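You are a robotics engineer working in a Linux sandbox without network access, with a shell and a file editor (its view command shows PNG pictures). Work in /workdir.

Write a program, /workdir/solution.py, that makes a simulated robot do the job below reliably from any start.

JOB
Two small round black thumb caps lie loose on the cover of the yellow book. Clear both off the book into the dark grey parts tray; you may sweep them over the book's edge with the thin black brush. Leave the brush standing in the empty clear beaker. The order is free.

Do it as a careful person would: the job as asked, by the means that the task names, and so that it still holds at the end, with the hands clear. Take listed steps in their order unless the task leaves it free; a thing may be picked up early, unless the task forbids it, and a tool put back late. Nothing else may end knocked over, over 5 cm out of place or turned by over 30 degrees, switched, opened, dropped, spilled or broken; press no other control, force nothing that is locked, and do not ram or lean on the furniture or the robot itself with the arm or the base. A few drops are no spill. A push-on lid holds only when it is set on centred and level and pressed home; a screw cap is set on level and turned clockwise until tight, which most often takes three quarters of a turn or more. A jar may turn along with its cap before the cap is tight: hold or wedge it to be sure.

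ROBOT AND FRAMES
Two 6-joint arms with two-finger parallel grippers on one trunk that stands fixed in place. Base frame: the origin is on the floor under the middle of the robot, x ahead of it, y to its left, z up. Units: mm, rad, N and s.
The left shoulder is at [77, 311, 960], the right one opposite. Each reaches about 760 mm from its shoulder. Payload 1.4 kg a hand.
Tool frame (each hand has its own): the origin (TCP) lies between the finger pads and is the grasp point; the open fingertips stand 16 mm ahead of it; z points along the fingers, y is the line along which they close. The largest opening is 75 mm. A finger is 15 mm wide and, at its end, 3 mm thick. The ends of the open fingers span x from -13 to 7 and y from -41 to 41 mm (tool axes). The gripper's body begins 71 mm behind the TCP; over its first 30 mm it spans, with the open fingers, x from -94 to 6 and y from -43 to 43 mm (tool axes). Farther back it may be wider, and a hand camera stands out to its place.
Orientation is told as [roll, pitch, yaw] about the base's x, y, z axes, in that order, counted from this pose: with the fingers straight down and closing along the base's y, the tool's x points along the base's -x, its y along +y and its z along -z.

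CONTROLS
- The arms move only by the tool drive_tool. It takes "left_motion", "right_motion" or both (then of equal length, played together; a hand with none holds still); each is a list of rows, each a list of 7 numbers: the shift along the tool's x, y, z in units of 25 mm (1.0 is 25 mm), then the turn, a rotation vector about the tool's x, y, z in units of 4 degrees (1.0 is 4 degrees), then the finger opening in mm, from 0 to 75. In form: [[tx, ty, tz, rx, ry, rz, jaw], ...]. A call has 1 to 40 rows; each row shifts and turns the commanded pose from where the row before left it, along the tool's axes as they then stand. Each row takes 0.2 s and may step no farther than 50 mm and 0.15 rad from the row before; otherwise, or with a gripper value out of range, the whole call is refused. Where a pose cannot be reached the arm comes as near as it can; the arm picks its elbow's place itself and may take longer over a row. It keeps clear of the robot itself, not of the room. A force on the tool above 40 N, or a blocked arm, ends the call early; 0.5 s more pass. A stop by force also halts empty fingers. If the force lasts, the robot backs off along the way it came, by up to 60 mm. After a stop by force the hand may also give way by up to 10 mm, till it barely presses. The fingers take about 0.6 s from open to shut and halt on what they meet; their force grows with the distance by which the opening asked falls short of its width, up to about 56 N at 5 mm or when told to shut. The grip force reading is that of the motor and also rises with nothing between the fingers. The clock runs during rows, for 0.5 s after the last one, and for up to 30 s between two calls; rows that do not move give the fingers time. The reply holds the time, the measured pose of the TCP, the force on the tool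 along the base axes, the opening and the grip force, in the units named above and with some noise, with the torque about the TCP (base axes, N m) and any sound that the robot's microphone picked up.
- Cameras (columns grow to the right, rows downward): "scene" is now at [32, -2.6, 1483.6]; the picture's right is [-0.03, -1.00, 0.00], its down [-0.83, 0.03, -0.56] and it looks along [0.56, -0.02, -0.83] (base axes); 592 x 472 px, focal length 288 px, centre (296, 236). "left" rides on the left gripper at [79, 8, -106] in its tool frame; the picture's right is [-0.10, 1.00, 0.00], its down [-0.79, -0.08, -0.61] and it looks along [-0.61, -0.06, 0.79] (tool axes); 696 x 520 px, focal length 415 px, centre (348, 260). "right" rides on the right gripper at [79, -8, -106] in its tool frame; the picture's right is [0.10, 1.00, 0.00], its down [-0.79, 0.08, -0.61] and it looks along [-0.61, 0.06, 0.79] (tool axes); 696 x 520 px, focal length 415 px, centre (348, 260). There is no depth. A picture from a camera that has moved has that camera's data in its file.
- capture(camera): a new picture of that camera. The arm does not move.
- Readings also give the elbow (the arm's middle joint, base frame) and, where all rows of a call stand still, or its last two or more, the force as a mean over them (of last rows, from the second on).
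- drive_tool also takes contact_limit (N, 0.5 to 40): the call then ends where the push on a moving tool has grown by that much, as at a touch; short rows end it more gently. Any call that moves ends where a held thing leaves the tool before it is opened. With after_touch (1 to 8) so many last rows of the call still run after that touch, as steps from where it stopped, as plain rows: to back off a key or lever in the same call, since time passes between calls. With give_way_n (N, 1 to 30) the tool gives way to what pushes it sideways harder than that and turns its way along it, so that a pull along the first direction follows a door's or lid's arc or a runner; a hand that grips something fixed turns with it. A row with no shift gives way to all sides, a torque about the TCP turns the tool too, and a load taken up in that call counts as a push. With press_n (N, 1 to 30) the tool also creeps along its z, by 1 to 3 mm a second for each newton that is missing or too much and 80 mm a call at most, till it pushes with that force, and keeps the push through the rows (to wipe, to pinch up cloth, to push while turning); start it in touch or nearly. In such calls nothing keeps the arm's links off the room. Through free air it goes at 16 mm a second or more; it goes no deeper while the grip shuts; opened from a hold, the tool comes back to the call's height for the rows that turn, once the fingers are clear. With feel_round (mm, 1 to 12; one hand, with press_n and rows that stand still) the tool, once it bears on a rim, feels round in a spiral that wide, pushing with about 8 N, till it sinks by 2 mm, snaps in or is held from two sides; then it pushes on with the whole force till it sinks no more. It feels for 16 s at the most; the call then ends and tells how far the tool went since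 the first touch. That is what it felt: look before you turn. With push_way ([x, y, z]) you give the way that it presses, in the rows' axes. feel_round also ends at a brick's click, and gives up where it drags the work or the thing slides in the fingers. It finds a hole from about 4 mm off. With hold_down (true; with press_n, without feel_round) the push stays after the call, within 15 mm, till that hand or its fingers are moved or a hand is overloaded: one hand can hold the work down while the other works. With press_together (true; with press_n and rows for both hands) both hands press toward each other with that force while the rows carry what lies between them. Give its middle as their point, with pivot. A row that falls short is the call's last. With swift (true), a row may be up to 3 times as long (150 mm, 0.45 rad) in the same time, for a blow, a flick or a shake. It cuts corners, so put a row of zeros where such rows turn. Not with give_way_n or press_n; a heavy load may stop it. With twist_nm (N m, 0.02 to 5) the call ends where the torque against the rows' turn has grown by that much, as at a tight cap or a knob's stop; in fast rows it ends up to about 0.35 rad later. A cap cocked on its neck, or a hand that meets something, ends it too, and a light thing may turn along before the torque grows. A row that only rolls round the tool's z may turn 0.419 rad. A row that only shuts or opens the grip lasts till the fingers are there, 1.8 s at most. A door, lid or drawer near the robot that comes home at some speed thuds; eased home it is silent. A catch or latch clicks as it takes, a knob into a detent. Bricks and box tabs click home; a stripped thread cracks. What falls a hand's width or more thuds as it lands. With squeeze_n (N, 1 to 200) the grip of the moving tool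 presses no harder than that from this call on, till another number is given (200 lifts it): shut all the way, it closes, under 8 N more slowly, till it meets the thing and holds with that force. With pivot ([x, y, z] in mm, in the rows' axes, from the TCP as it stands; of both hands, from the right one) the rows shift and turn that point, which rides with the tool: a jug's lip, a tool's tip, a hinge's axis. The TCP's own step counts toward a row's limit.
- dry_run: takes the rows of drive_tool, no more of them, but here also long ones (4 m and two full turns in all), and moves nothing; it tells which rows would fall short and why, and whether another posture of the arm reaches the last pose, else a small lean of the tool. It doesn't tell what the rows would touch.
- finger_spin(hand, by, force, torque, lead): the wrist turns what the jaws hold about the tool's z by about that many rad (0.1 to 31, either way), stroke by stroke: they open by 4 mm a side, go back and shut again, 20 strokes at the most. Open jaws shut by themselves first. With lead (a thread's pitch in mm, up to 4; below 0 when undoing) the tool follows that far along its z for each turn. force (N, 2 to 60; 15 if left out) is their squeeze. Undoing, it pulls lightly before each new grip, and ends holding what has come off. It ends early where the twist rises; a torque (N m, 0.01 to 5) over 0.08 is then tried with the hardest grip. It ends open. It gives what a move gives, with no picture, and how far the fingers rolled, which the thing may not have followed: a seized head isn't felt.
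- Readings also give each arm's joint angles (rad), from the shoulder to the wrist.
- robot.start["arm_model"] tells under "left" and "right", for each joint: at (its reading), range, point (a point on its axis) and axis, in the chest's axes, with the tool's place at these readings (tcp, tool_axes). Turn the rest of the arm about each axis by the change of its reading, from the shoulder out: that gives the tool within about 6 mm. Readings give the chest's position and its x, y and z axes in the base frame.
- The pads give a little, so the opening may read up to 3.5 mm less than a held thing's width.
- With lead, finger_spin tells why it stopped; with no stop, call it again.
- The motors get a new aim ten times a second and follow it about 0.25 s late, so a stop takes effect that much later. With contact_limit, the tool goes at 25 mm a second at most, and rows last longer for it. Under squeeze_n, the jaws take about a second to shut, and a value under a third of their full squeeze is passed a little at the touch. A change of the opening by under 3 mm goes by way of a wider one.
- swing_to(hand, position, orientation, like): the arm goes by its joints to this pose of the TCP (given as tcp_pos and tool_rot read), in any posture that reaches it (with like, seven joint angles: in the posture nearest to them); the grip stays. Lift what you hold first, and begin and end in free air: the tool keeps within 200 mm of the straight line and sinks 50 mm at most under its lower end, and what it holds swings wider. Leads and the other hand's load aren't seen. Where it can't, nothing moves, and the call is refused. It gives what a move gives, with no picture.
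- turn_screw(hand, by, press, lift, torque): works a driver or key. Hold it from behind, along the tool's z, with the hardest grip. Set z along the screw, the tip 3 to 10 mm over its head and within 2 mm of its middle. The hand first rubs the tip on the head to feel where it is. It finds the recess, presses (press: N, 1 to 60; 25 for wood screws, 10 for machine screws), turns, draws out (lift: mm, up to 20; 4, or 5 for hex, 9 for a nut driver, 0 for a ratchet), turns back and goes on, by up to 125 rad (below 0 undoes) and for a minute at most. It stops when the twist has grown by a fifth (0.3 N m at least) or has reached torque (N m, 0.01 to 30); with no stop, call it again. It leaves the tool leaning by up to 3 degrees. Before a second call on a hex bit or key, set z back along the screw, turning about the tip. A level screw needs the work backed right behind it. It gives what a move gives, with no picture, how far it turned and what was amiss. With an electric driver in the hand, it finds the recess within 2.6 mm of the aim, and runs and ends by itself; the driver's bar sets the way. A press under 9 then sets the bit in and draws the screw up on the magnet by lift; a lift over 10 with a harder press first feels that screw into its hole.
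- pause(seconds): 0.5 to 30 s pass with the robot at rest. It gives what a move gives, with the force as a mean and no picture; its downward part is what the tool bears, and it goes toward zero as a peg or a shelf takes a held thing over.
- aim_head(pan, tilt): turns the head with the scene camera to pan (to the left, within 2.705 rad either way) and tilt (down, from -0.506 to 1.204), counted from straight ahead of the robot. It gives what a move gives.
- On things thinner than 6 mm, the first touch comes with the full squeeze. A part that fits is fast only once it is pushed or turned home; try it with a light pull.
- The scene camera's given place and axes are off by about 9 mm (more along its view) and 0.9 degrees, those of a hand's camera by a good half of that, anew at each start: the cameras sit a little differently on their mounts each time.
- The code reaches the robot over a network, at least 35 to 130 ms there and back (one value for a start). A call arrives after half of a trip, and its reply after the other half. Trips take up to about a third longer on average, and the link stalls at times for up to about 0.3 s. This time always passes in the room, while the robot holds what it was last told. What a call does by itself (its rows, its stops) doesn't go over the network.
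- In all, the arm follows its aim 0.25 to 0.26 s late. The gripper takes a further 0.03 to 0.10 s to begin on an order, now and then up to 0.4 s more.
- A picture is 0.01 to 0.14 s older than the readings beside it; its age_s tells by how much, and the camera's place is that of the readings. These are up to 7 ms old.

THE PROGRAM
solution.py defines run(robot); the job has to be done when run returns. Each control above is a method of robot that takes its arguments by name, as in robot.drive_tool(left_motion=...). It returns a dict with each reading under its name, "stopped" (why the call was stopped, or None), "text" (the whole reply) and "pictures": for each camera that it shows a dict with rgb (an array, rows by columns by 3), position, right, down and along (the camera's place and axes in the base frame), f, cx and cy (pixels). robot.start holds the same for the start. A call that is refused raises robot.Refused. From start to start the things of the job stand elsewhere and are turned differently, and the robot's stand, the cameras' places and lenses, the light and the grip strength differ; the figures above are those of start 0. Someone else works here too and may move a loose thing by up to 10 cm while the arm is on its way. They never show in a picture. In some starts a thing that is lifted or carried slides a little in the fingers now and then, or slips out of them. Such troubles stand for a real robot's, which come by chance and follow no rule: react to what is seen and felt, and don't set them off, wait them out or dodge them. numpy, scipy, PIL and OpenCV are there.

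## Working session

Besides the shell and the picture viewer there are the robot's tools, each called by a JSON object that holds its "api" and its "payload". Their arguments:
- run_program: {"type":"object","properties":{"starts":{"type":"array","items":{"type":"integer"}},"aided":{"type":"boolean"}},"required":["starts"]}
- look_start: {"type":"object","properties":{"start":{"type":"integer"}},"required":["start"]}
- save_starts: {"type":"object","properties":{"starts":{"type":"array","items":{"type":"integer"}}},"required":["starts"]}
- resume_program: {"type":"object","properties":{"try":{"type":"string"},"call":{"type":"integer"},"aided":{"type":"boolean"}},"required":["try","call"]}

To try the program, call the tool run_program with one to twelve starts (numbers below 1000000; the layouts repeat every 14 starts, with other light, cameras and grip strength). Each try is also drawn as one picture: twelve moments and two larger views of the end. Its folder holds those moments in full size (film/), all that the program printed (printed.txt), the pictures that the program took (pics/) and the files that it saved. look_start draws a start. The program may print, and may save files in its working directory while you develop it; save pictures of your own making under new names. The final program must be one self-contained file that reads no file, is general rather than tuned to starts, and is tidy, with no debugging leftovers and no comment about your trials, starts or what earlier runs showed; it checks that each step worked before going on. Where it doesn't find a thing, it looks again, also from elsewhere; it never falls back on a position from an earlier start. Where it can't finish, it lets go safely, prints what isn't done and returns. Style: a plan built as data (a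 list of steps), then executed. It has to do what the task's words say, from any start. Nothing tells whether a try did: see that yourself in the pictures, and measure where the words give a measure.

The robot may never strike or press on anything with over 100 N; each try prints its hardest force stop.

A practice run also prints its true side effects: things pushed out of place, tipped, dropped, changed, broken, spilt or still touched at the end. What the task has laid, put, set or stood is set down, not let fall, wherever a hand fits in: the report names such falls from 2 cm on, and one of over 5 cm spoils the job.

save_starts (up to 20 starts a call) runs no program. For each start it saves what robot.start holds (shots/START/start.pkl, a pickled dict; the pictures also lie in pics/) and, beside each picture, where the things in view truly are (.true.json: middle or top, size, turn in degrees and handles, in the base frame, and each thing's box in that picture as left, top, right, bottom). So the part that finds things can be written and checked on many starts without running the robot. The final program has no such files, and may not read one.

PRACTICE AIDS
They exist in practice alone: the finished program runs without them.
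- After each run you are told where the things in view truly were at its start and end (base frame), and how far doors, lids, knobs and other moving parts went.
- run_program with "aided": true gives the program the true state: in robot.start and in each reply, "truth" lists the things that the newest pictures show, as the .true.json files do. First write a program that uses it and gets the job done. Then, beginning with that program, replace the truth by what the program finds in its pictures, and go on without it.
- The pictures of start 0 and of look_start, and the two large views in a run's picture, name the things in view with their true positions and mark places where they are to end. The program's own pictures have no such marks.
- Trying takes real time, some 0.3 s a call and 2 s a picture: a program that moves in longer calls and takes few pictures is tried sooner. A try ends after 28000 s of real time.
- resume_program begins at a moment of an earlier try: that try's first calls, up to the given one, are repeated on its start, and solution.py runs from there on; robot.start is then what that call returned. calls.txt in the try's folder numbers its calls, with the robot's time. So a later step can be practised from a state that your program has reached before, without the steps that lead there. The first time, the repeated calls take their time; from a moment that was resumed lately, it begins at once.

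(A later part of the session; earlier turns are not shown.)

{"api": "run_program", "payload": {"starts": [504,505,506,507,508,509,510,511,512,513,514,515]}}

```text
start 504: the program ran to its end; ended at 277 s after 105 calls; force stops 0; side effects: none; picture: runs/033_start504/film.png
truly, at the start (base frame, mm): thumb cap middle [630.0, 139.0, 794.0], turned -145.0 degrees; grey parts tray top [680.0, 27.0, 764.0], turned 0.0 degrees; thumb cap middle [689.0, 104.0, 794.0], turned 140.0 degrees; antistatic brush middle [534.0, -116.0, 758.0], turned -63.0 degrees; beaker top [710.0, -121.0, 754.0], turned -128.0 degrees; lab beaker middle [711.0, -120.0, 797.0], turned -128.0 degrees
truly, at the end (base frame, mm): thumb cap middle [676.0, 15.0, 773.0], turned -133.0 degrees; grey parts tray top [681.0, 26.0, 764.0], turned 0.0 degrees; thumb cap middle [654.0, 33.0, 773.0], turned 140.0 degrees; antistatic brush middle [702.0, -110.0, 821.0], turned 112.0 degrees; beaker top [710.0, -121.0, 754.0], turned -128.0 degrees
truly, parts that move: thumb stick turns from 0 (shut) to 20 (open) degrees: -0 at the start, -0 to -0 on the way, -0 at the end; ribbon loop turns from 0 (shut) to 50 (open) degrees: -0 at the start, -0 to -0 on the way, -0 at the end; tweezer leg turns from 0 (shut) to 4 (open) degrees: -0 at the start, -0 to -0 on the way, -0 at the end; thumb stick turns from 0 (shut) to 20 (open) degrees: -0 at the start, -0 to -0 on the way, -0 at the end; thumb stick turns from 0 (shut) to 20 (open) degrees: -0 at the start, -0 to -0 on the way, -0 at the end; ribbon cable turns from 0 (shut) to 50 (open) degrees: 0.1 at the start, 0.1 to 0.1 on the way, 0.1 at the end; flex contact pad turns from 0 (shut) to 50 (open) degrees: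 1.5 at the start, 1.5 to 1.5 on the way, 1.5 at the end; swivel cap turns from 0 (shut) to 360 (open) degrees: -0 at the start, -0 to -0 on the way, -0 at the end
Setback on the way to 'both thumb caps in the tray': the cap is not where it was
Done: cameras calibrated
Done: head camera in line with the hands
Done: both thumb caps in the tray
Done: brush standing in the beaker
Done: hands clear

start 505: the program ran to its end; ended at 261 s after 107 calls; force stops 0; side effects: none; picture: runs/033_start505/film.png
truly, at the start (base frame, mm): thumb cap middle [636.0, 226.0, 794.0], turned 77.0 degrees; grey parts tray top [630.0, 76.0, 764.0], turned 0.0 degrees; thumb cap middle [585.0, 133.0, 794.0], turned 49.0 degrees; antistatic brush middle [532.0, -89.0, 758.0], turned -157.0 degrees; beaker top [638.0, -258.0, 754.0], turned -98.0 degrees; lab beaker middle [638.0, -256.0, 797.0], turned -98.0 degrees; parts tray middle [630.0, 76.0, 771.0], turned 0.0 degrees
truly, at the end (base frame, mm): thumb cap middle [648.0, 67.0, 773.0], turned 62.0 degrees; grey parts tray top [631.0, 76.0, 764.0], turned 0.0 degrees; thumb cap middle [608.0, 66.0, 773.0], turned 46.0 degrees; antistatic brush middle [626.0, -276.0, 816.0], turned -134.0 degrees; beaker top [638.0, -258.0, 754.0], turned -98.0 degrees
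truly, parts that move: thumb stick turns from 0 (shut) to 20 (open) degrees: -0 at the start, -0 to -0 on the way, -0 at the end; ribbon cable turns from 0 (shut) to 50 (open) degrees: 0.1 at the start, 0.1 to 0.1 on the way, 0.1 at the end; ribbon loop turns from 0 (shut) to 50 (open) degrees: -0 at the start, -0 to -0 on the way, -0 at the end; tweezer leg turns from 0 (shut) to 4 (open) degrees: -0 at the start, -0 to -0 on the way, -0 at the end; flex contact pad turns from 0 (shut) to 50 (open) degrees: 1.5 at the start, 1.5 to 1.5 on the way, 1.5 at the end; flex tail turns from 0 (shut) to 50 (open) degrees: -0 at the start, -0 to -0 on the way, -0 at the end; thumb stick turns from 0 (shut) to 20 (open) degrees: -0 at the start, -0 to -0 on the way, -0 at the end; thumb stick turns from 0 (shut) to 20 (open) degrees: -0 at the start, -0 to -0 on the way, -0 at the end
Done: cameras calibrated
Done: head camera in line with the hands
Done: both thumb caps in the tray
Done: brush standing in the beaker
Done: hands clear

start 506: the program ran to its end; ended at 244 s after 106 calls; force stops 0; side effects: none; picture: runs/033_start506/film.png
truly, at the start (base frame, mm): thumb cap middle [622.0, 102.0, 794.0], turned 179.0 degrees; grey parts tray top [680.0, 26.0, 764.0], turned 0.0 degrees; thumb cap middle [593.0, 148.0, 794.0], turned -34.0 degrees; antistatic brush middle [671.0, -112.0, 758.0], turned 174.0 degrees; beaker top [618.0, -259.0, 754.0], turned -180.0 degrees; lab beaker middle [620.0, -259.0, 797.0], turned -180.0 degrees; paperback middle [634.0, 124.0, 774.0], turned 170.0 degrees; notebook middle [650.0, 100.0, 756.0], turned 0.0 degrees; parts tray middle [680.0, 26.0, 771.0], turned 0.0 degrees
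truly, at the end (base frame, mm): thumb cap middle [646.0, 35.0, 773.0], turned -176.0 degrees; grey parts tray top [680.0, 26.0, 764.0], turned 0.0 degrees; thumb cap middle [678.0, 20.0, 773.0], turned -22.0 degrees; antistatic brush middle [611.0, -276.0, 816.0], turned -129.0 degrees; beaker top [618.0, -259.0, 754.0], turned -179.0 degrees; lab beaker middle [620.0, -259.0, 797.0], turned -179.0 degrees
truly, parts that move: thumb stick turns from 0 (shut) to 20 (open) degrees: -0 at the start, -0 to -0 on the way, -0 at the end; ribbon cable turns from 0 (shut) to 50 (open) degrees: 0.1 at the start, 0.1 to 0.1 on the way, 0.1 at the end; tweezer leg turns from 0 (shut) to 4 (open) degrees: -0 at the start, -0 to -0 on the way, -0 at the end; thumb stick turns from 0 (shut) to 20 (open) degrees: -0 at the start, -0 to -0 on the way, -0 at the end; thumb stick turns from 0 (shut) to 20 (open) degrees: -0 at the start, -0 to -0 on the way, -0 at the end; flex contact pad turns from 0 (shut) to 50 (open) degrees: 1.5 at the start, 1.5 to 1.5 on the way, 1.5 at the end; swivel cap turns from 0 (shut) to 360 (open) degrees: -0 at the start, -0 to -0 on the way, -0 at the end; ribbon loop turns from 0 (shut) to 50 (open) degrees: -0 at the start, -0 to -0 on the way, -0 at the end
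Done: cameras calibrated
Done: head camera in line with the hands
Done: both thumb caps in the tray
Done: brush standing in the beaker
Done: hands clear

start 507: the program ran to its end; ended at 231 s after 101 calls; force stops 0; side effects: none; picture: runs/033_start507/film.png
truly, at the start (base frame, mm): thumb cap middle [601.0, 156.0, 794.0], turned 17.0 degrees; grey parts tray top [630.0, 26.0, 764.0], turned 0.0 degrees; thumb cap middle [646.0, 124.0, 794.0], turned -85.0 degrees; antistatic brush middle [517.0, -214.0, 758.0], turned 140.0 degrees; beaker top [667.0, -104.0, 754.0], turned -87.0 degrees; lab beaker middle [667.0, -102.0, 797.0], turned -87.0 degrees; parts tray middle [630.0, 26.0, 771.0], turned 0.0 degrees; paperback middle [584.0, 124.0, 774.0], turned 169.0 degrees; notebook middle [600.0, 100.0, 756.0], turned 0.0 degrees
truly, at the end (base frame, mm): thumb cap middle [611.0, 22.0, 773.0], turned 7.0 degrees; grey parts tray top [630.0, 26.0, 764.0], turned 0.0 degrees; thumb cap middle [658.0, 8.0, 773.0], turned -68.0 degrees; antistatic brush middle [654.0, -120.0, 815.0], turned -159.0 degrees; beaker top [667.0, -104.0, 754.0], turned -87.0 degrees
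truly, parts that move: thumb stick turns from 0 (shut) to 20 (open) degrees: -0 at the start, -0 to -0 on the way, -0 at the end; ribbon loop turns from 0 (shut) to 50 (open) degrees: -0 at the start, -0 to -0 on the way, -0 at the end; tweezer leg turns from 0 (shut) to 4 (open) degrees: -0 at the start, -0 to -0 on the way, -0 at the end; thumb stick turns from 0 (shut) to 20 (open) degrees: -0 at the start, -0 to -0 on the way, -0 at the end; thumb stick turns from 0 (shut) to 20 (open) degrees: -0 at the start, -0 to -0 on the way, -0 at the end; ribbon cable turns from 0 (shut) to 50 (open) degrees: 0.1 at the start, 0.1 to 0.1 on the way, 0.1 at the end; flex contact pad turns from 0 (shut) to 50 (open) degrees: 1.5 at the start, 1.5 to 1.5 on the way, 1.5 at the end; swivel cap turns from 0 (shut) to 360 (open) degrees: -0 at the start, -0 to -0 on the way, -0 at the end
Done: cameras calibrated
Done: head camera in line with the hands
Done: both thumb caps in the tray
Done: brush standing in the beaker
Done: hands clear

start 508: the program ran to its end; ended at 286 s after 107 calls; force stops 0; side effects: none; picture: runs/033_start508/film.png
truly, at the start (base frame, mm): thumb cap middle [573.0, 99.0, 794.0], turned 46.0 degrees; grey parts tray top [630.0, -24.0, 764.0], turned 0.0 degrees; thumb cap middle [636.0, 122.0, 794.0], turned 41.0 degrees; antistatic brush middle [479.0, -120.0, 758.0], turned 84.0 degrees; beaker top [665.0, -174.0, 754.0], turned -12.0 degrees; paperback middle [584.0, 74.0, 774.0], turned 167.0 degrees; lab beaker middle [663.0, -174.0, 797.0], turned -12.0 degrees; notebook middle [600.0, 50.0, 756.0], turned 0.0 degrees; parts tray middle [630.0, -24.0, 771.0], turned 0.0 degrees
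truly, at the end (base frame, mm): thumb cap middle [655.0, -21.0, 773.0], turned 47.0 degrees; grey parts tray top [631.0, -24.0, 764.0], turned 0.0 degrees; thumb cap middle [607.0, -31.0, 773.0], turned 40.0 degrees; antistatic brush middle [669.0, -174.0, 817.0], turned 6.0 degrees; beaker top [665.0, -174.0, 754.0], turned -12.0 degrees
truly, parts that move: thumb stick turns from 0 (shut) to 20 (open) degrees: -0 at the start, -0 to -0 on the way, -0 at the end; ribbon cable turns from 0 (shut) to 50 (open) degrees: 0.1 at the start, 0.1 to 0.1 on the way, 0.1 at the end; ribbon loop turns from 0 (shut) to 50 (open) degrees: -0 at the start, -0 to -0 on the way, -0 at the end; tweezer leg turns from 0 (shut) to 4 (open) degrees: -0 at the start, -0 to -0 on the way, -0 at the end; thumb stick turns from 0 (shut) to 20 (open) degrees: -0 at the start, -0 to -0 on the way, -0 at the end; thumb stick turns from 0 (shut) to 20 (open) degrees: -0 at the start, -0 to -0 on the way, -0 at the end; swivel cap turns from 0 (shut) to 360 (open) degrees: -0 at the start, -0 to -0 on the way, -0 at the end; flex contact pad turns from 0 (shut) to 50 (open) degrees: 1.5 at the start, 1.5 to 1.5 on the way, 1.5 at the end
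Setback on the way to 'both thumb caps in the tray': the cap is not where it was
Done: cameras calibrated
Done: head camera in line with the hands
Done: both thumb caps in the tray
Done: brush standing in the beaker
Done: hands clear

start 509: the program ran to its end; ended at 239 s after 100 calls; force stops 0; side effects: none; picture: runs/033_start509/film.png
truly, at the start (base frame, mm): thumb cap middle [514.0, 191.0, 794.0], turned -167.0 degrees; grey parts tray top [630.0, 76.0, 764.0], turned 0.0 degrees; thumb cap middle [626.0, 211.0, 794.0], turned 39.0 degrees; antistatic brush middle [598.0, -94.0, 758.0], turned -105.0 degrees; parts tray middle [630.0, 76.0, 771.0], turned 0.0 degrees; paperback middle [584.0, 174.0, 774.0], turned 168.0 degrees; notebook middle [600.0, 150.0, 756.0], turned 0.0 degrees; lab beaker middle [706.0, -253.0, 797.0], turned 179.0 degrees
truly, at the end (base frame, mm): thumb cap middle [607.0, 79.0, 773.0], turned 175.0 degrees; grey parts tray top [630.0, 76.0, 764.0], turned 0.0 degrees; thumb cap middle [643.0, 65.0, 773.0], turned 27.0 degrees; antistatic brush middle [686.0, -259.0, 816.0], turned -157.0 degrees; beaker top [704.0, -253.0, 754.0], turned 179.0 degrees
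truly, parts that move: thumb stick turns from 0 (shut) to 20 (open) degrees: -0 at the start, -0 to -0 on the way, -0 at the end; ribbon cable turns from 0 (shut) to 50 (open) degrees: 0.1 at the start, 0.1 to 0.1 on the way, 0.1 at the end; tweezer leg turns from 0 (shut) to 4 (open) degrees: -0 at the start, -0 to -0 on the way, -0 at the end; ribbon loop turns from 0 (shut) to 50 (open) degrees: -0 at the start, -0 to -0 on the way, -0 at the end; thumb stick turns from 0 (shut) to 20 (open) degrees: -0 at the start, -0 to -0 on the way, -0 at the end; thumb stick turns from 0 (shut) to 20 (open) degrees: -0 at the start, -0 to -0 on the way, -0 at the end; flex contact pad turns from 0 (shut) to 50 (open) degrees: 1.5 at the start, 1.5 to 1.5 on the way, 1.5 at the end; flex tail turns from 0 (shut) to 50 (open) degrees: -0 at the start, -0 to -0 on the way, -0 at the end
Done: cameras calibrated
Done: head camera in line with the hands
Done: both thumb caps in the tray
Done: brush standing in the beaker
Done: hands clear

start 510: the program ran to its end; ended at 237 s after 99 calls; force stops 0; side effects: none; picture: runs/033_start510/film.png
truly, at the start (base frame, mm): thumb cap middle [573.0, 162.0, 794.0], turned 26.0 degrees; grey parts tray top [630.0, 77.0, 764.0], turned 0.0 degrees; thumb cap middle [610.0, 208.0, 794.0], turned 90.0 degrees; antistatic brush middle [506.0, -134.0, 758.0], turned -105.0 degrees; parts tray middle [630.0, 77.0, 771.0], turned 0.0 degrees; paperback middle [584.0, 174.0, 774.0], turned 170.0 degrees; lab beaker middle [674.0, -254.0, 797.0], turned -77.0 degrees; notebook middle [600.0, 150.0, 756.0], turned 0.0 degrees
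truly, at the end (base frame, mm): thumb cap middle [649.0, 71.0, 773.0], turned 19.0 degrees; grey parts tray top [631.0, 76.0, 764.0], turned 0.0 degrees; thumb cap middle [609.0, 72.0, 773.0], turned 78.0 degrees; antistatic brush middle [663.0, -276.0, 816.0], turned -152.0 degrees; beaker top [674.0, -256.0, 754.0], turned -77.0 degrees
truly, parts that move: thumb stick turns from 0 (shut) to 20 (open) degrees: -0 at the start, -0 to -0 on the way, -0 at the end; ribbon cable turns from 0 (shut) to 50 (open) degrees: 0.1 at the start, 0.1 to 0.1 on the way, 0.1 at the end; tweezer leg turns from 0 (shut) to 4 (open) degrees: -0 at the start, -0 to -0 on the way, -0 at the end; ribbon loop turns from 0 (shut) to 50 (open) degrees: -0 at the start, -0 to -0 on the way, -0 at the end; swivel cap turns from 0 (shut) to 360 (open) degrees: -0 at the start, -0 to -0 on the way, -0 at the end; thumb stick turns from 0 (shut) to 20 (open) degrees: -0 at the start, -0 to -0 on the way, -0 at the end; thumb stick turns from 0 (shut) to 20 (open) degrees: -0 at the start, -0 to -0 on the way, -0 at the end; flex contact pad turns from 0 (shut) to 50 (open) degrees: 1.5 at the start, 1.5 to 1.5 on the way, 1.5 at the end
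Done: cameras calibrated
Done: head camera in line with the hands
Done: both thumb caps in the tray
Done: brush standing in the beaker
Done: hands clear

start 511: the program ran to its end; ended at 278 s after 116 calls; force stops 0; side effects: none; picture: runs/033_start511/film.png
truly, at the start (base frame, mm): thumb cap middle [465.0, 177.0, 794.0], turned 18.0 degrees; grey parts tray top [580.0, 77.0, 764.0], turned 0.0 degrees; thumb cap middle [536.0, 144.0, 794.0], turned -75.0 degrees; antistatic brush middle [496.0, -135.0, 758.0], turned 40.0 degrees; beaker top [634.0, -50.0, 754.0], turned 74.0 degrees; paperback middle [534.0, 174.0, 774.0], turned 172.0 degrees; notebook middle [550.0, 150.0, 756.0], turned 0.0 degrees; parts tray middle [580.0, 77.0, 771.0], turned 0.0 degrees; lab beaker middle [634.0, -52.0, 797.0], turned 74.0 degrees; thumb stick middle [726.0, 80.0, 782.0], turned to -0.0 degrees (shut 0.0, open 20.0); worn battery pack middle [718.0, 56.0, 753.0], turned -34.0 degrees
truly, at the end (base frame, mm): thumb cap middle [609.0, 73.0, 773.0], turned 8.0 degrees; grey parts tray top [581.0, 76.0, 764.0], turned 0.0 degrees; thumb cap middle [561.0, 74.0, 773.0], turned -80.0 degrees; antistatic brush middle [630.0, -29.0, 815.0], turned 71.0 degrees; beaker top [634.0, -50.0, 754.0], turned 74.0 degrees; paperback middle [534.0, 174.0, 774.0], turned 171.0 degrees
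truly, parts that move: thumb stick turns from 0 (shut) to 20 (open) degrees: -0 at the start, -0 to -0 on the way, -0 at the end; thumb stick turns from 0 (shut) to 20 (open) degrees: -0 at the start, -0 to -0 on the way, -0 at the end; tweezer leg turns from 0 (shut) to 4 (open) degrees: -0 at the start, -0 to -0 on the way, -0 at the end; thumb stick turns from 0 (shut) to 20 (open) degrees: -0 at the start, -0 to -0 on the way, -0 at the end; flex contact pad turns from 0 (shut) to 50 (open) degrees: 1.5 at the start, 1.5 to 1.5 on the way, 1.5 at the end; ribbon cable turns from 0 (shut) to 50 (open) degrees: 0.1 at the start, 0.1 to 0.1 on the way, 0.1 at the end; ribbon loop turns from 0 (shut) to 50 (open) degrees: -0 at the start, -0 to -0 on the way, -0 at the end; swivel cap turns from 0 (shut) to 360 (open) degrees: -0 at the start, -0 to -0 on the way, -0 at the end
Setback on the way to 'both thumb caps in the tray': the cap is not where it was
Done: cameras calibrated
Done: head camera in line with the hands
Done: both thumb caps in the tray
Done: brush standing in the beaker
Done: hands clear

start 512: the program ran to its end; ended at 288 s after 115 calls; force stops 0; side effects: none; picture: runs/033_start512/film.png
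truly, at the start (base frame, mm): thumb cap middle [465.0, 191.0, 794.0], turned -164.0 degrees; grey parts tray top [580.0, 76.0, 764.0], turned 0.0 degrees; thumb cap middle [590.0, 167.0, 794.0], turned -60.0 degrees; antistatic brush middle [492.0, -197.0, 758.0], turned 83.0 degrees; beaker top [577.0, -128.0, 754.0], turned 142.0 degrees; lab beaker middle [578.0, -129.0, 797.0], turned 142.0 degrees; parts tray middle [580.0, 76.0, 771.0], turned 0.0 degrees; paperback middle [534.0, 174.0, 774.0], turned 170.0 degrees; notebook middle [550.0, 150.0, 756.0], turned 0.0 degrees
truly, at the end (base frame, mm): thumb cap middle [561.0, 75.0, 773.0], turned -173.0 degrees; grey parts tray top [580.0, 76.0, 764.0], turned 0.0 degrees; thumb cap middle [596.0, 67.0, 773.0], turned -76.0 degrees; antistatic brush middle [559.0, -129.0, 820.0], turned -25.0 degrees; beaker top [577.0, -128.0, 754.0], turned 142.0 degrees; paperback middle [534.0, 174.0, 774.0], turned 171.0 degrees
truly, parts that move: thumb stick turns from 0 (shut) to 20 (open) degrees: -0 at the start, -0 to -0 on the way, -0 at the end; ribbon cable turns from 0 (shut) to 50 (open) degrees: 0.1 at the start, 0.1 to 0.1 on the way, 0.1 at the end; ribbon loop turns from 0 (shut) to 50 (open) degrees: -0 at the start, -0 to -0 on the way, -0 at the end; tweezer leg turns from 0 (shut) to 4 (open) degrees: -0 at the start, -0 to -0 on the way, -0 at the end; thumb stick turns from 0 (shut) to 20 (open) degrees: -0 at the start, -0 to -0 on the way, -0 at the end; thumb stick turns from 0 (shut) to 20 (open) degrees: -0 at the start, -0 to -0 on the way, -0 at the end; flex contact pad turns from 0 (shut) to 50 (open) degrees: 1.5 at the start, 1.5 to 1.5 on the way, 1.5 at the end; flex tail turns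 from 0 (shut) to 50 (open) degrees: -0 at the start, -0 to -0 on the way, -0 at the end
Setback on the way to 'brush standing in the beaker': stopped in row 17 (right hand): the held thing left the tool; the commanded pose is now the measured one
Done: cameras calibrated
Done: head camera in line with the hands
Done: both thumb caps in the tray
Done: brush standing in the beaker
Done: hands clear

start 513: the program ran to its end; ended at 247 s after 102 calls; force stops 0; side effects: none; picture: runs/033_start513/film.png
truly, at the start (base frame, mm): thumb cap middle [588.0, 85.0, 794.0], turned -17.0 degrees; grey parts tray top [630.0, 26.0, 764.0], turned 0.0 degrees; thumb cap middle [521.0, 74.0, 794.0], turned -60.0 degrees; antistatic brush middle [523.0, -100.0, 758.0], turned 167.0 degrees; beaker top [633.0, -249.0, 754.0], turned -95.0 degrees; lab beaker middle [633.0, -247.0, 797.0], turned -95.0 degrees
truly, at the end (base frame, mm): thumb cap middle [609.0, 14.0, 773.0], turned -11.0 degrees; grey parts tray top [630.0, 26.0, 764.0], turned 0.0 degrees; thumb cap middle [645.0, 35.0, 773.0], turned -68.0 degrees; antistatic brush middle [621.0, -267.0, 816.0], turned -135.0 degrees; beaker top [633.0, -249.0, 754.0], turned -95.0 degrees
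truly, parts that move: thumb stick turns from 0 (shut) to 20 (open) degrees: -0 at the start, -0 to -0 on the way, -0 at the end; ribbon cable turns from 0 (shut) to 50 (open) degrees: 0.1 at the start, 0.1 to 0.1 on the way, 0.1 at the end; tweezer leg turns from 0 (shut) to 4 (open) degrees: -0 at the start, -0 to -0 on the way, -0 at the end; thumb stick turns from 0 (shut) to 20 (open) degrees: -0 at the start, -0 to -0 on the way, -0 at the end; thumb stick turns from 0 (shut) to 20 (open) degrees: -0 at the start, -0 to -0 on the way, -0 at the end; ribbon loop turns from 0 (shut) to 50 (open) degrees: -0 at the start, -0 to -0 on the way, -0 at the end; flex contact pad turns from 0 (shut) to 50 (open) degrees: 1.5 at the start, 1.5 to 1.5 on the way, 1.5 at the end; flex tail turns from 0 (shut) to 50 (open) degrees: -0 at the start, -0 to -0 on the way, -0 at the end
Done: cameras calibrated
Done: head camera in line with the hands
Done: both thumb caps in the tray
Done: brush standing in the beaker
Done: hands clear

start 514: the program ran to its end; ended at 263 s after 109 calls; force stops 0; side effects: none; picture: runs/033_start514/film.png
truly, at the start (base frame, mm): thumb cap middle [500.0, 89.0, 794.0], turned 60.0 degrees; grey parts tray top [580.0, 27.0, 764.0], turned 0.0 degrees; thumb cap middle [570.0, 118.0, 794.0], turned 167.0 degrees; antistatic brush middle [476.0, -147.0, 758.0], turned 163.0 degrees; beaker top [595.0, -203.0, 754.0], turned -176.0 degrees; lab beaker middle [597.0, -203.0, 797.0], turned -176.0 degrees; parts tray middle [580.0, 27.0, 771.0], turned 0.0 degrees; paperback middle [534.0, 124.0, 774.0], turned 172.0 degrees; notebook middle [550.0, 100.0, 756.0], turned 0.0 degrees
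truly, at the end (base frame, mm): thumb cap middle [559.0, 18.0, 773.0], turned 53.0 degrees; grey parts tray top [580.0, 26.0, 764.0], turned 0.0 degrees; thumb cap middle [598.0, 20.0, 773.0], turned 159.0 degrees; antistatic brush middle [598.0, -183.0, 818.0], turned 127.0 degrees; beaker top [595.0, -203.0, 754.0], turned -176.0 degrees
truly, parts that move: thumb stick turns from 0 (shut) to 20 (open) degrees: -0 at the start, -0 to -0 on the way, -0 at the end; ribbon cable turns from 0 (shut) to 50 (open) degrees: 0.1 at the start, 0.1 to 0.1 on the way, 0.1 at the end; tweezer leg turns from 0 (shut) to 4 (open) degrees: -0 at the start, -0 to -0 on the way, -0 at the end; thumb stick turns from 0 (shut) to 20 (open) degrees: -0 at the start, -0 to -0 on the way, -0 at the end; thumb stick turns from 0 (shut) to 20 (open) degrees: -0 at the start, -0 to -0 on the way, -0 at the end; ribbon loop turns from 0 (shut) to 50 (open) degrees: -0 at the start, -0 to -0 on the way, -0 at the end; flex contact pad turns from 0 (shut) to 50 (open) degrees: 1.5 at the start, 1.5 to 1.5 on the way, 1.5 at the end; swivel cap turns from 0 (shut) to 360 (open) degrees: -0 at the start, -0 to -0 on the way, -0 at the end
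Setback on the way to 'both thumb caps in the tray': the cap is not where it was
Done: cameras calibrated
Done: head camera in line with the hands
Done: both thumb caps in the tray
Done: brush standing in the beaker
Done: hands clear

start 515: the program ran to its end; ended at 312 s after 118 calls; force stops 0; side effects: none; picture: runs/033_start515/film.png
truly, at the start (base frame, mm): thumb cap middle [522.0, 62.0, 794.0], turned 68.0 degrees; grey parts tray top [630.0, -24.0, 764.0], turned 0.0 degrees; thumb cap middle [601.0, 98.0, 794.0], turned -125.0 degrees; antistatic brush middle [530.0, -262.0, 758.0], turned -83.0 degrees; beaker top [682.0, -248.0, 754.0], turned -179.0 degrees; lab beaker middle [684.0, -248.0, 797.0], turned -179.0 degrees; parts tray middle [630.0, -24.0, 771.0], turned 0.0 degrees; paperback middle [584.0, 74.0, 774.0], turned 170.0 degrees; notebook middle [600.0, 50.0, 756.0], turned 0.0 degrees
truly, at the end (base frame, mm): thumb cap middle [648.0, -25.0, 773.0], turned 57.0 degrees; grey parts tray top [631.0, -23.0, 764.0], turned 0.0 degrees; thumb cap middle [607.0, -28.0, 773.0], turned -123.0 degrees; antistatic brush middle [696.0, -232.0, 815.0], turned 85.0 degrees; beaker top [682.0, -248.0, 754.0], turned -179.0 degrees
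truly, parts that move: thumb stick turns from 0 (shut) to 20 (open) degrees: -0 at the start, -0 to -0 on the way, -0 at the end; ribbon cable turns from 0 (shut) to 50 (open) degrees: 0.1 at the start, 0.1 to 0.1 on the way, 0.1 at the end; ribbon loop turns from 0 (shut) to 50 (open) degrees: -0 at the start, -0 to -0 on the way, -0 at the end; tweezer leg turns from 0 (shut) to 4 (open) degrees: -0 at the start, -0 to -0 on the way, -0 at the end; thumb stick turns from 0 (shut) to 20 (open) degrees: -0 at the start, -0 to -0 on the way, -0 at the end; thumb stick turns from 0 (shut) to 20 (open) degrees: -0 at the start, -0 to -0 on the way, -0 at the end; flex contact pad turns from 0 (shut) to 50 (open) degrees: 1.5 at the start, 1.5 to 1.5 on the way, 1.5 at the end; flex tail turns from 0 (shut) to 50 (open) degrees: -0 at the start, -0 to -0 on the way, -0 at the end
Done: cameras calibrated
Done: head camera in line with the hands
Done: both thumb caps in the tray
Done: brush standing in the beaker
Done: hands clear
```

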